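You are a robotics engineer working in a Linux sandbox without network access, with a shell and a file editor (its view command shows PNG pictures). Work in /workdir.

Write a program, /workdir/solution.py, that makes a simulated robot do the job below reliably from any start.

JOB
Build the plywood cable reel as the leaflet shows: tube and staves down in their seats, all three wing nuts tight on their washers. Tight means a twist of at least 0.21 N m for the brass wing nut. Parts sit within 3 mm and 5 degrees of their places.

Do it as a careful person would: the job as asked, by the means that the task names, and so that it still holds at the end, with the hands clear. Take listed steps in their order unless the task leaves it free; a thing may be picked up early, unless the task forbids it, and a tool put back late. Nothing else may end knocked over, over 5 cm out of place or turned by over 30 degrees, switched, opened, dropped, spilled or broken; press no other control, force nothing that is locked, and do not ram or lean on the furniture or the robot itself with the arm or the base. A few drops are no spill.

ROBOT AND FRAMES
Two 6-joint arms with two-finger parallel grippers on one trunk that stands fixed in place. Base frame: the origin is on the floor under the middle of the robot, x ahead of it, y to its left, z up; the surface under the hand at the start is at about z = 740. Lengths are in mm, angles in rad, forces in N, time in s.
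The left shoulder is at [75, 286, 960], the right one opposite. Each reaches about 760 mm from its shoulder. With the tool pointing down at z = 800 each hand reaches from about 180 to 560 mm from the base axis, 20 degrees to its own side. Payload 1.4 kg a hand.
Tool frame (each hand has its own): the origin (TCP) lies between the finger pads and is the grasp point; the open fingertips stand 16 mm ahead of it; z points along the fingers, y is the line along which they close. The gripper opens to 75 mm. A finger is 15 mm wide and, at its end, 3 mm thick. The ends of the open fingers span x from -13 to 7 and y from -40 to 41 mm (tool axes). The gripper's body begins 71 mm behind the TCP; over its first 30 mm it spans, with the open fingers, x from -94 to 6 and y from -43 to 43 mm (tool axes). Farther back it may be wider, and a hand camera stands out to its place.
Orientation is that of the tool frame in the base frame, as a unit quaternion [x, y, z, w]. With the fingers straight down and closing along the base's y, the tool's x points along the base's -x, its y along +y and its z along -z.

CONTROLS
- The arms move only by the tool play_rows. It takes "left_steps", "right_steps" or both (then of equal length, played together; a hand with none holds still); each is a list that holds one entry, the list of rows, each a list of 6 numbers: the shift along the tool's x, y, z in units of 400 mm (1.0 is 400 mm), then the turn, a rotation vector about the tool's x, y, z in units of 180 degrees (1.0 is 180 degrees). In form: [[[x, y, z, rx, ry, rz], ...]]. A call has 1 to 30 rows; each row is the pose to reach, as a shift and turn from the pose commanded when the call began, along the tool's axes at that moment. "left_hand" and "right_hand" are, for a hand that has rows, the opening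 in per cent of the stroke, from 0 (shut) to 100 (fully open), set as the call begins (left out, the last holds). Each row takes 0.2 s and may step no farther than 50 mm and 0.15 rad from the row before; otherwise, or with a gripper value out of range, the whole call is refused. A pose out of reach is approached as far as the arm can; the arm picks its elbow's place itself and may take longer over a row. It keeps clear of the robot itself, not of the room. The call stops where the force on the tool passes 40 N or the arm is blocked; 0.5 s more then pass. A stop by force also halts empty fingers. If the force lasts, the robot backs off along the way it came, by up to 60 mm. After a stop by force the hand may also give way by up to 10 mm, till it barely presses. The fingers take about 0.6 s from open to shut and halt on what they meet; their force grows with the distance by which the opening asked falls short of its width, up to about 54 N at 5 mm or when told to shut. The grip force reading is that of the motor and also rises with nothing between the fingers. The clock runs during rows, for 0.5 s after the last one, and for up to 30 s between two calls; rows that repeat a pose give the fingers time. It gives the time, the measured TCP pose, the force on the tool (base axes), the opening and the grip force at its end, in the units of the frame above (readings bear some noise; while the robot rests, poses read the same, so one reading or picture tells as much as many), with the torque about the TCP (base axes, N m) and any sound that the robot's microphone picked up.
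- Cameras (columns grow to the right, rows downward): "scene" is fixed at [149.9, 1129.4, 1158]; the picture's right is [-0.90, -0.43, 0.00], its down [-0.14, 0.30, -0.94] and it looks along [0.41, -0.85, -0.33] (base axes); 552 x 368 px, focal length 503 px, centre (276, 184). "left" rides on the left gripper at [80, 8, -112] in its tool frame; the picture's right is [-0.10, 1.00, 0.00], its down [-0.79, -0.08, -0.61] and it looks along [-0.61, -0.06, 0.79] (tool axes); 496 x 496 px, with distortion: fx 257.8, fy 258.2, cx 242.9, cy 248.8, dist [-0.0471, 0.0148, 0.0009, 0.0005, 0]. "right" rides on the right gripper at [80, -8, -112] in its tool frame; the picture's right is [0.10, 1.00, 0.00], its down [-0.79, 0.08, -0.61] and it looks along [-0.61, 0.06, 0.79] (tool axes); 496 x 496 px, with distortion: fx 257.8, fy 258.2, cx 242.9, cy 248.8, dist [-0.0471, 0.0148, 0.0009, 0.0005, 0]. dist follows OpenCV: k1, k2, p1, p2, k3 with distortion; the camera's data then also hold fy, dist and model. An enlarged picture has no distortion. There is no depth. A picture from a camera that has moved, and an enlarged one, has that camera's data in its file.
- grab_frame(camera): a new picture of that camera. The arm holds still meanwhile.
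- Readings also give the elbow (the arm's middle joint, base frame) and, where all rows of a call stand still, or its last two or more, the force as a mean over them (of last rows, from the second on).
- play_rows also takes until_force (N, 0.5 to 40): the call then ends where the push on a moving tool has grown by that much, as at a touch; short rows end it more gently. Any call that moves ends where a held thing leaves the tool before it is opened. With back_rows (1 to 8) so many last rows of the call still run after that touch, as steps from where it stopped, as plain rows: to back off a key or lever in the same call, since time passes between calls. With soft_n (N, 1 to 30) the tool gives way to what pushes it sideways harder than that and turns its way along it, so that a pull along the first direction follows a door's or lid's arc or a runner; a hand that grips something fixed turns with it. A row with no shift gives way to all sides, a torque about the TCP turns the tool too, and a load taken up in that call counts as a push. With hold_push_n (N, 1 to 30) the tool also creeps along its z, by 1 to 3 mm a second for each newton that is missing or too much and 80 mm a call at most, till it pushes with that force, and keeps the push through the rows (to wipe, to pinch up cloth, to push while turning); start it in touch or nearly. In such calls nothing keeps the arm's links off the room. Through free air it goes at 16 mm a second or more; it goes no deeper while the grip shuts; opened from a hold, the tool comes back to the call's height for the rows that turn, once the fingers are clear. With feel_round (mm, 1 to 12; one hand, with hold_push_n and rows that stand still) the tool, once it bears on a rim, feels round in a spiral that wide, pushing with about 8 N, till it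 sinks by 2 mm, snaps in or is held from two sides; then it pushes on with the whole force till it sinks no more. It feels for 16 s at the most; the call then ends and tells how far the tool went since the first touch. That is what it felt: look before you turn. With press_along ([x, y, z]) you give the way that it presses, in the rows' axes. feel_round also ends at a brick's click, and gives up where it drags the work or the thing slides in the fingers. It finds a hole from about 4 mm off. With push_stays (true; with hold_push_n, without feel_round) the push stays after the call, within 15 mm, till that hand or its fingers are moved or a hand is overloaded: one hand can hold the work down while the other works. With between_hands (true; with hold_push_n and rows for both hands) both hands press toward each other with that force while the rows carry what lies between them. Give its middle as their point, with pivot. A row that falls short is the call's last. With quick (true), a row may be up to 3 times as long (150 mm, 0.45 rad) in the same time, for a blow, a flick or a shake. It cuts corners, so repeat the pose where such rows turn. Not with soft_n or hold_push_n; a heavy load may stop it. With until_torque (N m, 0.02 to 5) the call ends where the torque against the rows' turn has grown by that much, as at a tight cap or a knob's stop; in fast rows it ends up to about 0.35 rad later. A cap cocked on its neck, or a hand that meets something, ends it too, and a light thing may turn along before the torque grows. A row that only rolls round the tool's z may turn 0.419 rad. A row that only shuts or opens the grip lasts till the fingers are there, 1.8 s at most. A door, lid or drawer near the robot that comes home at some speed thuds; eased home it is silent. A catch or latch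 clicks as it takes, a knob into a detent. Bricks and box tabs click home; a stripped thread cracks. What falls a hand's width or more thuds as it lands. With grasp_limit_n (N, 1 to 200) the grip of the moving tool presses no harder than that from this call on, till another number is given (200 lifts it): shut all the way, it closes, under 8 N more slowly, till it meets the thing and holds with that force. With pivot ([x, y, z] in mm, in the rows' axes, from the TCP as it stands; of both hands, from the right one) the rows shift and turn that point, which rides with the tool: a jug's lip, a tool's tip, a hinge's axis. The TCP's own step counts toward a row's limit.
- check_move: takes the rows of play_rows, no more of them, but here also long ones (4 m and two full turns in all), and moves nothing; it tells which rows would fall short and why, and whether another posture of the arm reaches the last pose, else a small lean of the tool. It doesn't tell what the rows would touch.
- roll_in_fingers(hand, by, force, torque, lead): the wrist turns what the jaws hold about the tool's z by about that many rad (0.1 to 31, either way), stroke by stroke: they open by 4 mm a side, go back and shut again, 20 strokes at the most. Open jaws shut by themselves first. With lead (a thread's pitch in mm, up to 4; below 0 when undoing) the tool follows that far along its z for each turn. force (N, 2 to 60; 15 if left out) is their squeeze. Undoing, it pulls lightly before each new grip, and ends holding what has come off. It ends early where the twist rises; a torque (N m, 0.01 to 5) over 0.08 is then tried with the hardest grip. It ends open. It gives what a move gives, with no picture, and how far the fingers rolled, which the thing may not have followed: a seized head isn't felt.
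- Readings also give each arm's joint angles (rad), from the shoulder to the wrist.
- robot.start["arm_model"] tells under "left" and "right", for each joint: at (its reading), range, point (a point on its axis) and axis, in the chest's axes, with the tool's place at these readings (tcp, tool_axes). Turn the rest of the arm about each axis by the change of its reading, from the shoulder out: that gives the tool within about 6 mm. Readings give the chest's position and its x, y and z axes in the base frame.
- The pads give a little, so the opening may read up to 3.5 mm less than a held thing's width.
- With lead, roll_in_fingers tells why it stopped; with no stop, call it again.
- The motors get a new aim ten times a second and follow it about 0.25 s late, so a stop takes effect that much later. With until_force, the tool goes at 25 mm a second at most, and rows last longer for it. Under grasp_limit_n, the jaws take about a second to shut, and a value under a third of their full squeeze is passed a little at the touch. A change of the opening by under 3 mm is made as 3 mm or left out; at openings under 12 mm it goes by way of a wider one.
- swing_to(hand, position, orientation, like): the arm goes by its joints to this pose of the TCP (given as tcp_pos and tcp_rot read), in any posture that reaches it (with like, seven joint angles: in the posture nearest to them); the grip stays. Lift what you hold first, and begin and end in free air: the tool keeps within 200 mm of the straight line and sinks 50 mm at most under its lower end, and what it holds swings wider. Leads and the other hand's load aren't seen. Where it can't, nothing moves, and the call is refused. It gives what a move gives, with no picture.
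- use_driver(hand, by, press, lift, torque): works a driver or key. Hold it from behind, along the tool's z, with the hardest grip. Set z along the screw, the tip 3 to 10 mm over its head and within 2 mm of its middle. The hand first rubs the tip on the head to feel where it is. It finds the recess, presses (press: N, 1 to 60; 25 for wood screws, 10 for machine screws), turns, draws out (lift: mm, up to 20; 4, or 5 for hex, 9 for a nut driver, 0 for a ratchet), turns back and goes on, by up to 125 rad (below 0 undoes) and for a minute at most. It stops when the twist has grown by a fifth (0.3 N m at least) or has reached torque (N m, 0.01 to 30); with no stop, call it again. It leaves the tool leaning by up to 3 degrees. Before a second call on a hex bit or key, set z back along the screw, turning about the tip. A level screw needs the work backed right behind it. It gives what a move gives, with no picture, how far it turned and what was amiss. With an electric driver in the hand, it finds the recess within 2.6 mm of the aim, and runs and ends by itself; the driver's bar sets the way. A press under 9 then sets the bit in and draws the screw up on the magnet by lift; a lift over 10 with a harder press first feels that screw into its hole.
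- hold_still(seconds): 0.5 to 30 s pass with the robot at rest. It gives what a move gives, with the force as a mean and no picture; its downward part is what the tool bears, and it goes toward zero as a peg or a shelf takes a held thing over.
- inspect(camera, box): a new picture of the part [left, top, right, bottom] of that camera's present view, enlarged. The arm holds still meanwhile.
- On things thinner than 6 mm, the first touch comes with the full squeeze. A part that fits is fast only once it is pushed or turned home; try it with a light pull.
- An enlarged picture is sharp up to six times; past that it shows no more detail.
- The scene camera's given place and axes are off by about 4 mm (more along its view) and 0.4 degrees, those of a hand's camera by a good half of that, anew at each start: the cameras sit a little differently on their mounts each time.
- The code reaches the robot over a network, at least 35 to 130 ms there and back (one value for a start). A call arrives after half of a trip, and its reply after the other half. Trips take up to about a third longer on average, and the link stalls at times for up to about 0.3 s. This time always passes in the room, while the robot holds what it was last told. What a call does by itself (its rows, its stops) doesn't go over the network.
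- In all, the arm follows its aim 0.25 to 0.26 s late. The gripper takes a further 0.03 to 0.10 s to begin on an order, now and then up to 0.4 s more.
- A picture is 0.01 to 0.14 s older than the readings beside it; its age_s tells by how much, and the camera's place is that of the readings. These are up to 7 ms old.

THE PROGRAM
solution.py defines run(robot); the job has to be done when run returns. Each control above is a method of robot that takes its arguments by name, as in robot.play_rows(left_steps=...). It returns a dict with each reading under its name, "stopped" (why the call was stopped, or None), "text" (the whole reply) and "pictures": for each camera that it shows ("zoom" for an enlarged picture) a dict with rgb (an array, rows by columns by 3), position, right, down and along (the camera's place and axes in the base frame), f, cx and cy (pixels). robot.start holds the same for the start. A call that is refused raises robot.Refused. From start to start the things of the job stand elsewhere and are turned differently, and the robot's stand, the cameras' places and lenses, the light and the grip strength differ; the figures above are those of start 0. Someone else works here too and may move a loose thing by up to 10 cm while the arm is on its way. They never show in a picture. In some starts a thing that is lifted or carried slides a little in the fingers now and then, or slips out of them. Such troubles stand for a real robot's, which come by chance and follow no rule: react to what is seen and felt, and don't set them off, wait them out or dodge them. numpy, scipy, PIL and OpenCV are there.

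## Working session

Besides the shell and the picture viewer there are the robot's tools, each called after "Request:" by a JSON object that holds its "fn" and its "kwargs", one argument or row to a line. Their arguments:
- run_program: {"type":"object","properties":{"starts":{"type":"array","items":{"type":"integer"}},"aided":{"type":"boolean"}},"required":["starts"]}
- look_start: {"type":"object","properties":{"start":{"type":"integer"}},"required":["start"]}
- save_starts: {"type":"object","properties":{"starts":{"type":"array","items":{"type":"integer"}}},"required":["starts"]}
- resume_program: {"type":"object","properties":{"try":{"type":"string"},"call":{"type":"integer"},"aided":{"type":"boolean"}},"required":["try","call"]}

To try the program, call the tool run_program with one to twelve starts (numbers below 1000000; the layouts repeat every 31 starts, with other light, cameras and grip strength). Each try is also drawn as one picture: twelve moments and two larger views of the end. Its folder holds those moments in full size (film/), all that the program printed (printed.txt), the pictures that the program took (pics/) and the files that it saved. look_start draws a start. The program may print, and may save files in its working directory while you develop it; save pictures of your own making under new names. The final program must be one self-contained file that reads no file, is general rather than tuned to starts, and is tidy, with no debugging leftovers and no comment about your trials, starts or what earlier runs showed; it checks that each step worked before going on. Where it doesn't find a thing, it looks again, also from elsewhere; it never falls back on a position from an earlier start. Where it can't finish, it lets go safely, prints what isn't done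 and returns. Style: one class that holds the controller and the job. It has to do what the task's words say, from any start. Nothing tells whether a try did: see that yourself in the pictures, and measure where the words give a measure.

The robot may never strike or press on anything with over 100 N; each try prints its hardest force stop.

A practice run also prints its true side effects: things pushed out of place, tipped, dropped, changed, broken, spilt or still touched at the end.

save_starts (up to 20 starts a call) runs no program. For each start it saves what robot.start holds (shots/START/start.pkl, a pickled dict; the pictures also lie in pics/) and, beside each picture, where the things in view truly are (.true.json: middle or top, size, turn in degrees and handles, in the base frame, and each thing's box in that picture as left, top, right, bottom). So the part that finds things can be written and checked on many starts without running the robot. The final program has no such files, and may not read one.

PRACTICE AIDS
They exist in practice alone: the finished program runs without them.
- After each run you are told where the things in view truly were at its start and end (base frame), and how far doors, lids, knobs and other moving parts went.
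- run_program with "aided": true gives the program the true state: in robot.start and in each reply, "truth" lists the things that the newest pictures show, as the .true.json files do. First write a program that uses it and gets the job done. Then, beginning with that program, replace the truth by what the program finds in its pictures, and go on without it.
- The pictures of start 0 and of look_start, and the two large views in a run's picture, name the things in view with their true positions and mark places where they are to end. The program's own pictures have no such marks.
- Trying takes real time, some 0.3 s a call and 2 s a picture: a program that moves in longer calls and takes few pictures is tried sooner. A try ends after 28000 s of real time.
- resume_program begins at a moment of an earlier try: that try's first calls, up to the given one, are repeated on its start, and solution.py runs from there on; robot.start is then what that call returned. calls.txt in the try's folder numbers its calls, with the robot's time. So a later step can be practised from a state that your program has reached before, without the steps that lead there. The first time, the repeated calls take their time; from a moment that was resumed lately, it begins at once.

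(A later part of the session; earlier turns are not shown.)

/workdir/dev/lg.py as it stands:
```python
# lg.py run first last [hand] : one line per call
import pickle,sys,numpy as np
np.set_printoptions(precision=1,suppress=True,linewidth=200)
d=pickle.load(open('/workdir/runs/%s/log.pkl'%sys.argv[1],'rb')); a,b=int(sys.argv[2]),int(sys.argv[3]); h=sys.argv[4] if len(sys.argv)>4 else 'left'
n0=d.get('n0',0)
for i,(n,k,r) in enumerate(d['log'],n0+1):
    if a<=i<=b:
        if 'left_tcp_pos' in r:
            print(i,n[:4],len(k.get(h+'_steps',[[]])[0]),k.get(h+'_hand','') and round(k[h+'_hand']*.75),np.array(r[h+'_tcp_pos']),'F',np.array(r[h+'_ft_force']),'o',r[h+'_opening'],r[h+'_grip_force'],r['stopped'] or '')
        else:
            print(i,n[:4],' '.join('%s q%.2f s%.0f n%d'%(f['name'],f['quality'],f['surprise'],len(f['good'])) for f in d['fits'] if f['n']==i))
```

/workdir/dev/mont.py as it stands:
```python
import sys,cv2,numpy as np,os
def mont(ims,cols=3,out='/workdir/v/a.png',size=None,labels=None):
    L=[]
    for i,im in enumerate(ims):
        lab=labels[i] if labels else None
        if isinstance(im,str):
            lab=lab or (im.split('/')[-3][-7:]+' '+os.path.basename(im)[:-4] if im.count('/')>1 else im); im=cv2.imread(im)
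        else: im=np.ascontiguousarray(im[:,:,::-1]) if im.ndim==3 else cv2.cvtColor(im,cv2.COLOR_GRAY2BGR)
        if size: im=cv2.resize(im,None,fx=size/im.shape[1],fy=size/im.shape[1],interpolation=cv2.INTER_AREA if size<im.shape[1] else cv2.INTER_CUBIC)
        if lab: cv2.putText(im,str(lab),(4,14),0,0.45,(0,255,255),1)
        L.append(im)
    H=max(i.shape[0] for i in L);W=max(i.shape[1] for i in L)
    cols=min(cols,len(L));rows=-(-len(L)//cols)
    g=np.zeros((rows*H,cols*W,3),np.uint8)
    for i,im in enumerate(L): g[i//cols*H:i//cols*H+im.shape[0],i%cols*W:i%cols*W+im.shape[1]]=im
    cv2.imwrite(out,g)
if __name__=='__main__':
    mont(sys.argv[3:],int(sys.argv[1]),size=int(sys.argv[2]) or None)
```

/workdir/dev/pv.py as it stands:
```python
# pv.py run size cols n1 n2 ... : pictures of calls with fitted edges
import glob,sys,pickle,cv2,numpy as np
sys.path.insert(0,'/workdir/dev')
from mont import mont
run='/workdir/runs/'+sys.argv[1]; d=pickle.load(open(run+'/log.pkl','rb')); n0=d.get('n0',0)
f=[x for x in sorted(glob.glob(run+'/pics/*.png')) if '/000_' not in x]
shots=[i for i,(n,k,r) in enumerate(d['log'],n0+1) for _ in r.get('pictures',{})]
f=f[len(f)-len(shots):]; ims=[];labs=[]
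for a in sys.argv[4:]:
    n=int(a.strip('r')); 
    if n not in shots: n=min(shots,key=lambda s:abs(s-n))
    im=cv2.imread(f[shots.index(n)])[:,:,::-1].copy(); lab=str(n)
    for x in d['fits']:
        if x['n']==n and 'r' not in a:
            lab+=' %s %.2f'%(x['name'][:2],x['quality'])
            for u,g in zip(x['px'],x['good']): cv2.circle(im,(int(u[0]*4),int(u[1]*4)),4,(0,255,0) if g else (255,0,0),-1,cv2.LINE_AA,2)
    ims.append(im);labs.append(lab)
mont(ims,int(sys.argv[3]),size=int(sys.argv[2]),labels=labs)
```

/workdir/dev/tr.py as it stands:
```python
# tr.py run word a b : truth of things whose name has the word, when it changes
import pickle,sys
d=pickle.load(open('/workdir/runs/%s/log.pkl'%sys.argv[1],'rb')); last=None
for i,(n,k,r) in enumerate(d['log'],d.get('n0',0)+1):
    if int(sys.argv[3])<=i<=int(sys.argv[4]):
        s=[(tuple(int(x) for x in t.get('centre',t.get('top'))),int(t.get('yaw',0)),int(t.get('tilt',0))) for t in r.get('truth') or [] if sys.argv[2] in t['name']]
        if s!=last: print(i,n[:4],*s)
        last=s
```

View /workdir/v/b.png

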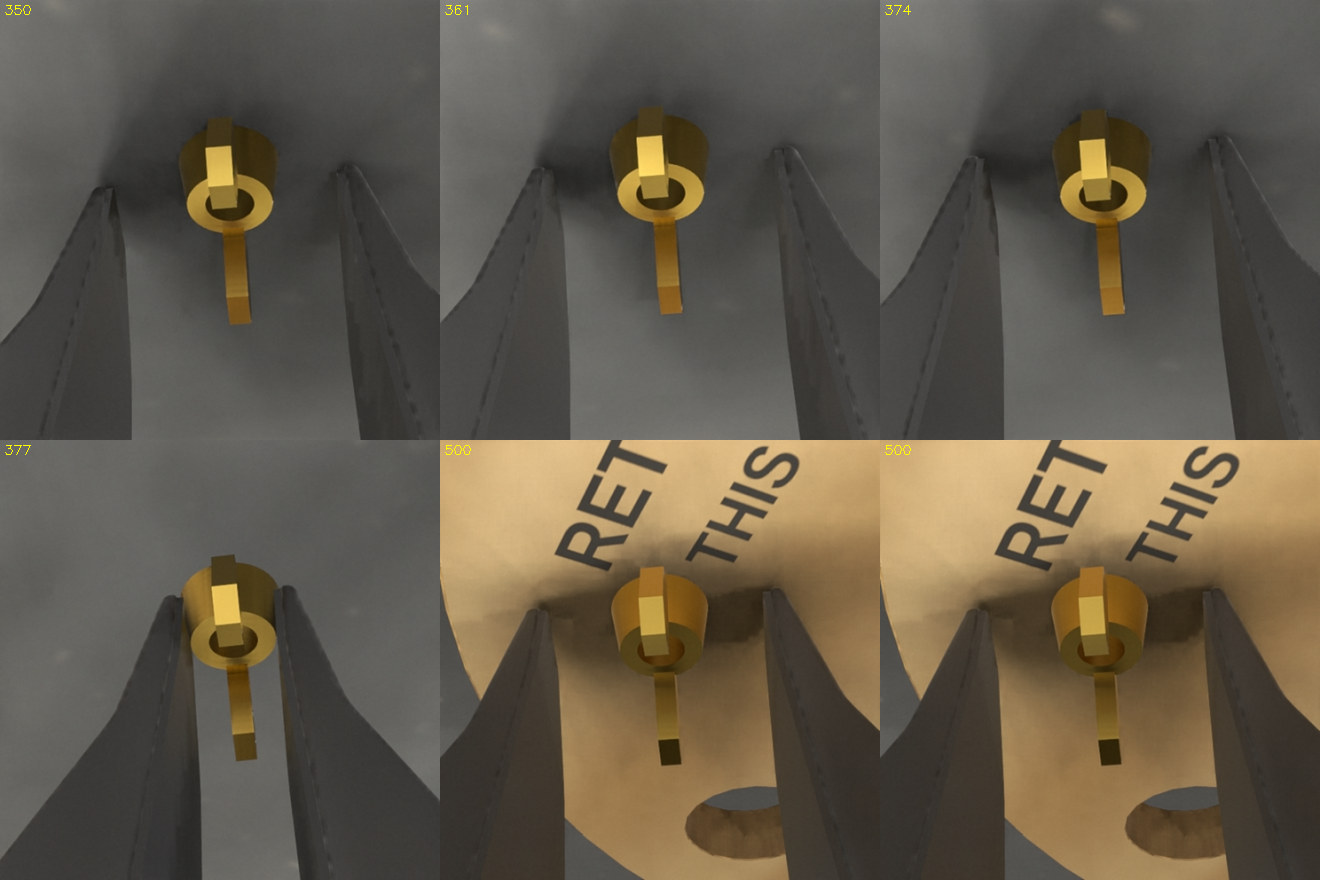

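```bash
cd /workdir; python3 dev/lg.py 032_start47 70 112 | cut -c1-120; python3 dev/tr.py 032_start47 stave 70 187 | awk '{print $1,$2,$3,$4,$5,$6,$7,$8,$9,$10,$11,$12}' | head -24;  python3 dev/tr.py 032_start47 bottom 60 187; python3 dev/pv.py 032_start47 440 3 73 75 76 88 89 186
```

```text
70 insp stave 1 q0.85 s12 n95
71 play 30  [ 467.6  258.8 1119.4] F [ 4.4 -2.8  2.3] o 13.3 51.2 
72 play 8  [512.3 243.7 891. ] F [-0.7 -0.7  1.4] o 13.3 51.1 
73 insp stave 1 q0.66 s0 n96
74 insp reel q0.85 s5 n249 tube q0.68 s1 n84 rod 0 q0.74 s0 n31 rod 2 q0.73 s1 n91 stave 1 q0.79 s1 n98
75 play 7  [488.7 240.6 874.3] F [1.4 0.  1.7] o 13.3 51.0 
76 insp reel q0.75 s5 n59 rod 2 q0.79 s1 n89 stave 1 q0.82 s2 n72
77 insp reel q0.87 s2 n238 stave 1 q0.76 s1 n72
78 play 2  [489.8 238.3 872.6] F [ 1.  -0.3 -1.4] o 13.3 50.9 
79 play 2  [489.1 239.2 872.5] F [ 2.2 -1.1 -1.5] o 13.3 51.2 
80 play 2  [489.  238.8 872.6] F [ 0.9 -0.4 -1. ] o 13.3 51.2 
81 play 2  [489.4 239.8 873.5] F [-2.   1.2 -2.5] o 13.3 50.9 
82 play 2  [489.4 239.7 873.5] F [-1.1  1.6 -2. ] o 13.3 51.3 
83 insp reel q0.82 s1 n57 rod 2 q0.84 s0 n89 stave 1 q0.82 s1 n73
84 insp reel q0.81 s1 n238 stave 1 q0.64 s0 n72
85 play 2  [489.2 239.1 873.1] F [ 0.6 -0.1 -1.3] o 13.3 50.9 
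86 insp reel q0.80 s0 n51 rod 2 q0.83 s0 n89 stave 1 q0.94 s0 n70
87 play 2  [490.  239.1 873.4] F [ 1.3 -0.7 -1.2] o 13.3 51.3 
88 play 2  [489.5 239.4 873.5] F [ 2.2 -0.2 -1.1] o 13.3 51.1 
89 play 6  [488.8 240.7 865.3] F [-5.9  2.5  3.1] o 13.3 51.4 
90 insp reel q0.70 s2 n63 rod 2 q0.79 s5 n89 stave 1 q0.88 s0 n73
91 insp reel q0.74 s2 n221 stave 1 q0.88 s2 n56
92 play 3  [491.2 240.2 875.3] F [ 1.5 -1.1 -3.9] o 13.3 51.2 
93 insp reel q0.73 s4 n59 rod 2 q0.79 s0 n89 stave 1 q0.92 s0 n74
94 insp reel q0.73 s0 n243 stave 1 q0.53 s1 n72
95 play 2  [490.5 237.6 873.5] F [ 3.  -1.3 -2.1] o 13.3 51.0 
96 play 2  [491.  238.4 873.8] F [ 1.   0.4 -1.6] o 13.3 51.2 
97 play 2  [488.9 238.7 873.6] F [ 0.3 -0.3 -1.9] o 13.3 51.1 
98 play 2  [490.  237.7 873.6] F [ 1.9 -1.  -2.6] o 13.3 51.0 
99 insp reel q0.75 s1 n57 rod 2 q0.83 s0 n89 stave 1 q0.89 s0 n74
100 insp reel q0.74 s0 n244 stave 1 q0.64 s1 n72
101 play 2  [490.  237.4 873.8] F [ 0.4  1.7 -1.6] o 13.3 50.8 
102 insp reel q0.79 s2 n56 rod 2 q0.69 s1 n89 stave 1 q0.89 s0 n74
103 play 2  [490.4 237.2 873.9] F [ 4.8 -2.1 -1.2] o 13.3 51.3 
104 play 2  [489.9 237.8 873.9] F [ 3.1 -1.3 -0.8] o 13.3 50.7 
105 play 6  [489.7 239.4 865.2] F [-5.3  2.3  4.5] o 13.3 50.8 
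106 insp reel q0.72 s1 n54 rod 2 q0.79 s2 n89 stave 1 q0.90 s0 n73
107 insp reel q0.76 s2 n225 stave 1 q0.84 s5 n58
108 play 3  [491.6 239.  873.5] F [ 2.6 -1.4 -3.5] o 13.3 50.9 
109 insp reel q0.67 s0 n58 rod 2 q0.83 s1 n89 stave 1 q0.89 s1 n72
110 insp reel q0.73 s1 n245 stave 1 q0.66 s3 n73
111 play 2  [491.3 238.  872.1] F [ 0.8 -0.9 -1.8] o 13.3 51.1 
112 play 2  [488.7 239.4 872.2] F [-3.6  2.3 -2.1] o 13.3 51.3 
70 insp ((356, -186, 853), -172, 1) ((455, -228, 803), -12, 0)
71 play ((466, 272, 1069), 6, 16) ((455, -228, 803), -12, 0)
72 play ((500, 266, 841), 3, 1) ((455, -228, 803), -12, 0)
75 play ((478, 264, 824), 4, 3) ((455, -228, 803), -12, 0)
78 play ((479, 260, 822), 4, 4) ((455, -228, 803), -12, 0)
79 play ((478, 261, 822), 3, 4) ((455, -228, 803), -12, 0)
81 play ((478, 262, 823), 3, 4) ((455, -228, 803), -12, 0)
85 play ((478, 261, 822), 3, 4) ((455, -228, 803), -12, 0)
87 play ((479, 261, 822), 4, 4) ((455, -228, 803), -12, 0)
88 play ((479, 261, 823), 4, 4) ((455, -228, 803), -12, 0)
89 play ((477, 263, 815), 4, 3) ((455, -228, 803), -12, 0)
92 play ((480, 262, 825), 4, 4) ((455, -228, 803), -12, 0)
95 play ((480, 259, 823), 3, 4) ((455, -228, 803), -12, 0)
97 play ((478, 260, 823), 3, 4) ((455, -228, 803), -12, 0)
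98 play ((479, 260, 823), 3, 4) ((455, -228, 803), -12, 0)
103 play ((480, 259, 823), 3, 4) ((455, -228, 803), -12, 0)
104 play ((479, 260, 823), 3, 4) ((455, -228, 803), -12, 0)
105 play ((478, 262, 816), 3, 3) ((455, -228, 803), -12, 0)
108 play ((481, 261, 823), 3, 4) ((455, -228, 803), -12, 0)
111 play ((480, 259, 822), 3, 4) ((455, -228, 803), -12, 0)
112 play ((477, 260, 821), 3, 3) ((455, -228, 803), -12, 0)
113 play ((478, 260, 822), 3, 3) ((455, -228, 803), -12, 0)
116 play ((480, 259, 822), 3, 4) ((455, -228, 803), -12, 0)
117 play ((480, 259, 822), 3, 3) ((455, -228, 803), -12, 0)
60 insp ((421, 260, 820), -87, 0)
142 play ((421, 261, 820), -87, 0)
```

View /workdir/v/a.png

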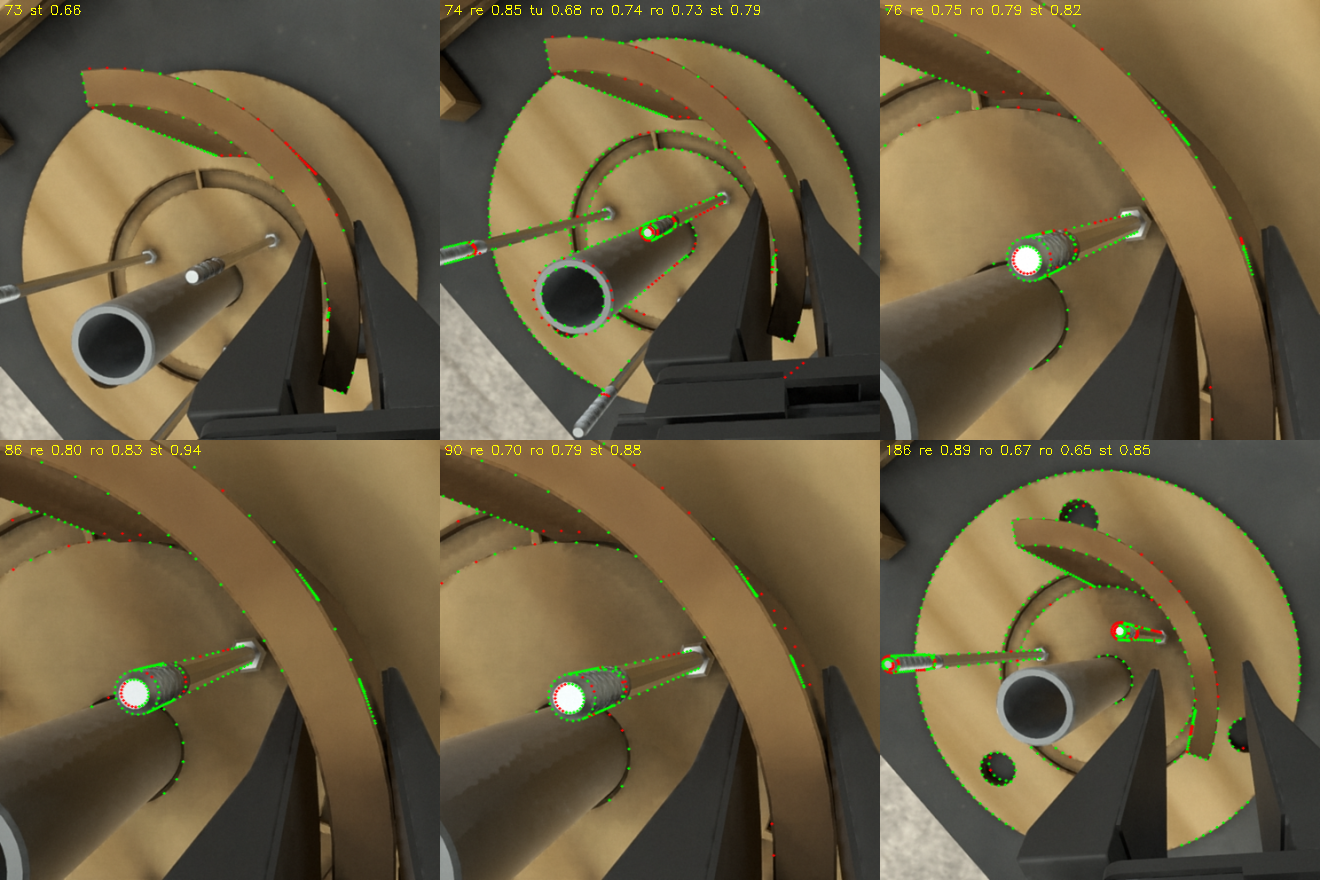

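```bash
cd /workdir; ls; wc -l src/*
```

```text
bak
build.sh
dev
kin0.py
pics
runs
shots
snaps
solution.py
src
start0
v
   187 src/a_geo.py
   292 src/b_shapes.py
   195 src/c_vision.py
   211 src/d_estimate.py
   359 src/e_look.py
   241 src/f_move.py
   287 src/g_plan.py
   323 src/h_handle.py
   102 src/i_nuts.py
   192 src/j_job.py
   120 src/z_dev.py
  2509 total
```

```bash
cd /workdir; cat src/b_shapes.py
```

```text
# ---------------------------------------------------------------- solids
# A solid has a signed distance, convex parts that cover it, and edge samples: rows of place, tangent and the normals of the two faces.
# A shape's edges have a fifth row, with the widths of those faces.

def ring(inner, outer, low, high, at=(0, 0, 0), heading=0.0, half=PI, cut=None):
    """An upright disc, ring or sector of a ring; with cut, a "blind" or "through" one taken out of what came before it."""
    frame = shift(*at) @ turn("z", heading)
    bottom, top = low - 30 * (cut == "through"), high + 30 * bool(cut)

    def distance(p):
        x, y = p[..., 0] - at[0], p[..., 1] - at[1]
        radius = np.hypot(x, y)
        side = np.maximum(radius - outer, inner - radius) if inner else radius - outer
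        if half < PI:
            along, across = x * frame[0, 0] + y * frame[1, 0], np.abs(y * frame[0, 0] - x * frame[1, 0])
            side = np.maximum(side, across * np.cos(half) - along * np.sin(half))
        end = np.maximum(bottom - p[..., 2], p[..., 2] - top)
        return np.minimum(np.maximum(side, end), 0) + np.hypot(np.maximum(side, 0), np.maximum(end, 0))

    def edges(step):
        rows, outward = [], -1 if cut else 1
        for radius, sign in ((outer, outward), (inner, -outward))[:2 if inner else 1]:
            count = max(16, int(2 * half * radius / step))
            for angle in half * ((2 * np.arange(count) + 1) / count - 1):
                out, along = polar(1, angle), polar(1, angle + PI / 2)
                rows += [(radius * out + z * UP, along, sign * out, cap * UP) for z, cap in ((low, -1), (high, 1))]
        if not cut:
            count = max(12, int(2 * half * outer / 5))
            for angle in half * ((2 * np.arange(count) + 1) / count - 1):
                rows += line(polar(outer, angle, low), polar(outer, angle, high),
                             polar(1, angle - half / count), polar(1, angle + half / count), 1.5 * step)
        for end in (-1, 1) if half < PI and not cut else ():
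            face, out = polar(1, end * (half + PI / 2)), polar(1, end * half)
            for radius, sign in ((outer, 1), (inner, -1)):
                rows += line(radius * out + low * UP, radius * out + high * UP, face, sign * out, step)
            for z, cap in ((low, -1), (high, 1)):
                rows += line(inner * out + z * UP, outer * out + z * UP, face, cap * UP, min(step, 2.5))
        rows = np.array(rows) @ frame[:3, :3].T
        rows[:, 0] += at
        return rows

    count = 4 if half < PI else 1
    parts = [polar(np.array([inner, outer])[:, None, None], heading + np.linspace(-half, half, 25)[i:i + 24 // count + 1, None],
                   np.array([low, high])).reshape(-1, 3) + at for i in range(0, 24, 24 // count)]
    return SimpleNamespace(distance=distance, edges=edges, cut=cut, parts=parts)


def block(corners):
    """The convex hull of the corners."""
    corners = np.array(corners, float)
    hull = ConvexHull(corners)
    planes = np.unique(hull.equations.round(5), axis=0)

    def edges(step):
        rows = []
        for i, (simplex, neighbours) in enumerate(zip(hull.simplices, hull.neighbors)):
            for k, j in enumerate(neighbours):
                a, b = hull.equations[[i, j], :3]
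                if i < j and a @ b < 0.999:
                    rows += line(*corners[np.delete(simplex, k)], a, b, step)
        return np.array(rows)

    return SimpleNamespace(distance=lambda p: (p @ planes[:, :3].T + planes[:, 3]).max(-1), edges=edges, cut=None,
                           parts=[corners])


def box(xs, ys, zs):
    return block([(x, y, z) for x in xs for y in ys for z in zs])


def line(start, end, normal_a, normal_b, step):
    count = max(1, round(norm(end - start) / step))
    return [(start + (end - start) * (i + 0.5) / count, unit(end - start), normal_a, normal_b) for i in range(count)]


def make_shape(solids, step, grasps, colour=None, period=2 * PI, mass=0.0, tilts=(0,)):
    """Joins solids into the model of a thing, with its true edges and some points inside it.

    It looks the same after a turn by the period (0: by any angle), and can rest on a floor at each of the tilts (degrees).
    """
    def distance(p):
        result = solids[0].distance(p)
        for solid in solids[1:]:
            result = np.maximum(result, -solid.distance(p)) if solid.cut else np.minimum(result, solid.distance(p))
        return result

    edges = np.vstack([solid.edges(step) for solid in solids])
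    place, _, a, b = edges.transpose(1, 0, 2)
    edges = edges[(distance(place + 0.5 * a) > 0.2) & (distance(place + 0.5 * b) > 0.2)
                  & (distance(place - 0.5 * (a + b)) < 0)]
    place, _, a, b = edges.transpose(1, 0, 2)
    depths = np.arange(0.5, 30, 0.5)[:, None, None]
    widths = [np.cumprod(distance(place - 0.3 * own - depths * other) < 0, 0).sum(0) * 0.5 for own, other in ((a, b), (b, a))]
    edges = np.concatenate([edges, np.c_[widths[0], widths[1], np.zeros(len(edges))][:, None]], 1)
    low, high = place.min(0), place.max(0)
    samples = np.random.default_rng(0).uniform(low - 16, high + 16, (60000, 3))
    depth = distance(samples)
    inside, around = samples[depth < 0], samples[(depth > 7) & (depth < 16)]
    centre = inside.mean(0)
    rests = [shift(*-spot(attitude, centre)[:2], -carry(attitude, place)[:, 2].min()) @ attitude
             for attitude in turn("y", np.radians(tilts))]
    return SimpleNamespace(distance=distance, edges=edges, low=low, high=high, inside=inside[:60], around=around[:200],
                           parts=[part for solid in solids if not solid.cut for part in solid.parts],
                           centre=centre, radius=norm(place - centre).max(), outline=thin(place, 1.5 * step),
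                           grasps=grasps, colour=colour, period=period, mass=mass, rests=rests)


def thin(points, spacing):
    return points[np.unique(np.floor(points / spacing), axis=0, return_index=True)[1]]


# ---------------------------------------------------------------- the parts

PLY = 12.0
GROOVE = 6.0
ROD_TOP = 147.0
HUB_PLATE = 2.0
BOARD = 8.0
RIB = 8.0
FINGERTIP = 16.0
HEADINGS = np.arange(24) * PI / 12
# At this lean the wrist's middle stands right over the grasp, so it keeps its place while a nut is turned.
NUT_LEAN = 0.26
ROD_PLACES = polar(48.0, THIRDS + PI / 3)
WOOD, BLUE, BRASS, STEEL, BARE = range(5)
TINTS = np.array([[1, 0, -0.5], [-1, 0, 1], [0.5, 0.5, -0.8], [0.2, 0.2, 0.6]])


def pinch(point, heading, lean, width, spare, cost=0.0, by_tips=False, floor=False, rest=EYE, final=True):
    """A grasp in a thing's frame, given for one of its rests. The point is the TCP, or by_tips the fingertips.

    With floor the fingertips stand on a surface there. Without a width, the thing turns as it likes in the jaws. The jaws
    come wider by spare; where that is negative, they hold by spreading in a hole.
    """
    pose = pointing(point, heading, lean)
    if by_tips or floor:
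        x = 5 * np.sin(1.6 * lean)
        pose = shift(z=6 * abs(np.sin(lean)) - x * np.sin(lean)) @ pose @ shift(-x, 0, -FINGERTIP)
    return SimpleNamespace(pose=invert(rest) @ pose, up=rest[2, :3], width=width, opening=(width or 0) + spare, cost=cost,
                           shut=width + 12 if spare < 0 else 0, floor=floor, final=final)


def drive_holes():
    return [ring(0, 12.65, -PLY, 0, at, cut="through") for at in polar(105.0, THIRDS)]


def reel_shape():
    """The bottom flange with its rods; the origin is the middle of its upper face."""
    solids = [ring(0, 134, -PLY, 0), *drive_holes(), ring(62.85, 75.05, -GROOVE, 0, cut="blind"),
              ring(0, 17.2, -GROOVE, 0, cut="blind"), ring(0, 13.3, -PLY, -GROOVE, cut="through")]
    solids += [ring(0, 2.8, 0, ROD_TOP - 22, at) for at in ROD_PLACES]
    grasps = [pinch(rod + 75 * UP, heading, lean, 5.6, 24) for rod in ROD_PLACES for heading in HEADINGS
              for lean in (0.6, 0.8, 1.0)]
    grasps += [pinch(rod + 137 * UP, heading, lean, 5.6, 14, by_tips=True, final=False) for rod in ROD_PLACES
               for heading in HEADINGS for lean in (0.3, 0.6, 0.9)]
    return make_shape(solids, 6.0, grasps, WOOD, 2 * PI / 3, 0.55)


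def flange_shape():
    """What shows of either flange when other parts stand on it."""
    return make_shape([ring(0, 134, -PLY, 0), *drive_holes()], 6.0, [], WOOD, 2 * PI / 3)


def rod_shape():
    """The threaded end of a rod; the origin is its tip."""
    solids = [block([*polar(3.0, HEADINGS, -22.0), *polar(3.0, HEADINGS, -1.2), *polar(1.85, HEADINGS)])]
    return make_shape(solids, 1.2, [], STEEL, 0)


def top_shape():
    solids = [ring(0, 134, -PLY, 0), *drive_holes(), ring(0, 16.45, -PLY, 0, cut="through")]
    solids += [ring(0, 3.6, -PLY, 0, at, cut="through") for at in ROD_PLACES]
    grasps = [pinch(polar(7.8 * lean - 4.4, heading, -10.0), heading, lean, 23.5, -19, 4 * abs(lean - 0.35), by_tips=True)
              for heading in HEADINGS for lean in (0.2, 0.35, 0.5, 0.65, 0.8)]
    return make_shape(solids, 6.0, grasps, WOOD, 2 * PI / 3, 0.45)


def stave_shape():
    """The origin is on the drum's axis, at the stave's foot. Grasps from which the camera sees that foot cost less."""
    grasps = [pinch(polar(68.5, angle, 115 + 3 * max(lean, 0)), angle + side * PI / 2, lean, 11.5, 18,
                    abs(lean - 0.2) + 2.5 * max(-side * angle, 0))
              for angle in np.linspace(-0.8, 0.8, 9) for side in (-1, 1) for lean in np.arange(-0.5, 1.3, 0.25)]
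    grasps += [pinch(polar(68.7, -0.9 * side, 113), side * (PI / 2 - 0.85), lean, 11, 18, 3.0)
               for side in (-1, 1) for lean in (0.75, 1.0, 1.2, 1.4, 1.57)]
    return make_shape([ring(64, 74, 0, 126, half=np.radians(57.8))], 5.0, grasps, WOOD, 2 * PI, 0.1, (0, 90, -90))


def tube_shape():
    grasps = [pinch(120 * UP, heading, lean, 32, 20, abs(lean - 0.2)) for heading in HEADINGS
              for lean in (-0.5, -0.25, 0, 0.25, 0.5, 0.75, 1.0, 1.2, 1.4, 1.57)]
    return make_shape([ring(12.6, 16, 0, 136)], 4.0, grasps, STEEL, 0, 0.06, (0, 90))


def hub_shape():
    solids = [ring(0, 62, 0, HUB_PLATE), ring(0, 17, HUB_PLATE, 16), ring(0, 13.3, 0, 16, cut="through")]
    solids += [ring(0, 3.5, 0, HUB_PLATE, at, cut="through") for at in ROD_PLACES]
    grasps = [pinch(HUB_PLATE * UP, heading, lean, 34, 16, abs(lean - 0.2), floor=True) for heading in HEADINGS
              for lean in (-0.4, -0.2, 0, 0.2, 0.4, 0.6, 0.75, 0.85)]
    grasps += [pinch(polar(-3, heading, 7), heading, 0.95, 34, 16, 4.0, by_tips=True) for heading in HEADINGS]
    return make_shape(solids, 4.0, grasps, BLUE, 2 * PI / 3, 0.1)


def washer_shape():
    grasps = [pinch(-RIB * UP, heading, lean, 22, 14, 2 * abs(lean - 0.25), floor=True) for heading in HEADINGS
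              for lean in (-0.2, 0, 0.2, 0.4, 0.6, 0.75)]
    grasps += [pinch(0 * UP, heading, lean, 22, 14, 20 + 10 * lean, floor=True) for heading in HEADINGS
               for lean in (0, 0.3, 0.6, 0.8)]
    return make_shape([ring(3.3, 11.5, 0, 2)], 1.8, grasps, STEEL, 0, 0.006)


def nut_shape():
    """The origin is the middle of the bearing face; the wings reach along y."""
    wing = [(6.8, 1.7), (13, 4.9), (16.5, 13.9), (14, 18), (9, 17), (4.9, 8.2)]
    solids = [block([*polar(7, HEADINGS), *polar(5.9, HEADINGS, 8)]), ring(0, 3.3, 0, 8, cut="through")]
    solids += [block([(x, side * y, z) for y, z in wing for x in (-1.5, 1.5)]) for side in (-1, 1)]
    shape = make_shape(solids, 1.3, [], BRASS, 2 * PI, 0.012, (113, 0, 161))
    shape.grasps = [pinch(0 * UP, heading, NUT_LEAN, 13.5, 18, floor=True) for heading in (PI / 2, -PI / 2)]
    for rest in shape.rests:
        shape.grasps += [pinch(spot(rest, 14 * UP) * LEVEL, heading, lean, 33, 14, 1.0, floor=True, rest=rest, final=False)
                         for heading in (0, PI) for lean in (0, 0.12) if rest is not shape.rests[1]]
        shape.grasps += [pinch(spot(rest, (8 + 6 * across) * UP) * LEVEL, heading, lean, None, 50, 10 + 5 * across,
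                               floor=True, rest=rest, final=False)
                         for heading, across in zip(HEADINGS, np.cos(HEADINGS) ** 2) for lean in (0.3, 0.55, 0.8)]
    return shape


def board_shape():
    return make_shape([box((-65, 65), (-65, 65), (0, BOARD))], 6.0, [])


def ribs_shape():
    """The three ribs on the board that bear the washers, with a margin."""
    solids = [box((16, 54), (y - 6, y + 6), (0, BOARD + RIB - 0.5)) for y in (-44, 0, 44)]
    return make_shape(solids, 6.0, [])


def looks_round(shape, pose):
    return shape.period < PI and pose[2, 2] > 0.7


def nearest_rest(shape, pose):
    return max(shape.rests, key=lambda rest: rest[2, :3] @ pose[2, :3])


def standing(shape, pose, rest, floor):
    """The pose nearest to the given one in which the shape lies in this rest on a level floor."""
    R = pose[:3, :3] @ rest[:3, :3].T
    yaw = np.arctan2(R[1, 0] - R[0, 1], R[0, 0] + R[1, 1])
    return shift(*spot(pose, shape.centre)[:2], floor) @ turn("z", yaw) @ rest


def kind_of(name):
    return name.split()[0]


# ---------------------------------------------------------------- the gripper

FINGER_SECTIONS = [(16, -5.6, 3), (5, -16, 5), (-11, -31, 8.5), (-25, -44, 14), (-38, -58, 19), (-51, -94, 26),
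                   (-71, -94, 26)]
ARM_BALLS = [(1, (0, 0, z), 48) for z in (60, 130, 200, 264)] + [(2, (x, 0, 50), 42) for x in (50, 100, 150, 200, 245)]
ARM_BALLS += [(3, (30, 0, 10), 40), (3, (74, 0, 42), 36), (4, (0, 0, 0), 38), (5, (40, 0, 0), 36), (5, (72, 0, 0), 42)]
CAMERA_BALLS = 5


def gripper_pieces(opening):
    """The corners of the convex pieces of the gripper, in the tool's frame."""
    pieces = []
    for side in (-1, 1):
        rims = [[(x, side * (opening / 2 + y), z) for x in (6, back) for y in (0, thickness)]
                for z, back, thickness in FINGER_SECTIONS]
        pieces += [np.array(a + b) for a, b in zip(rims, rims[1:])]
    for xs, ys, zs in (((-94, 6), (-44, 44), (-86, -71)), ((-73, -15), (-29, 29), (-170, -86))):
        pieces.append(np.array([(x, y, z) for x in xs for y in ys for z in zs], float))
    return pieces


@lru_cache(maxsize=None)
def gripper_balls(hand, opening):
    """Balls (x, y, z, radius) that cover the gripper and its camera; they are small near the fingertips."""
    balls = []
    depths, backs, thicknesses = np.array(FINGER_SECTIONS)[::-1].T
    for z in (16, 12, 7, 1, -6, -14, -23, -33, -44, -56, -67):
        back, thickness = np.interp(z, depths, backs), np.interp(z, depths, thicknesses)
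        radius = thickness / 2
        count = int((6 - back - thickness) / max(4.0, 0.8 * thickness)) + 2
        for x in np.linspace(6 - radius, back + radius, count):
            balls += [(x, side * (opening / 2 + radius), min(z, FINGERTIP - radius), radius) for side in (-1, 1)]
    balls += [(x, y, -79, 14) for x in np.linspace(-82, -6, 5) for y in (-33, -11, 11, 33)]
    balls += [(x, 8 * SIDE[hand], -118, 9) for x in (0, 18, 36, 54)] + [(82, 8 * SIDE[hand], -118, 16)]
    return np.array(balls)
```

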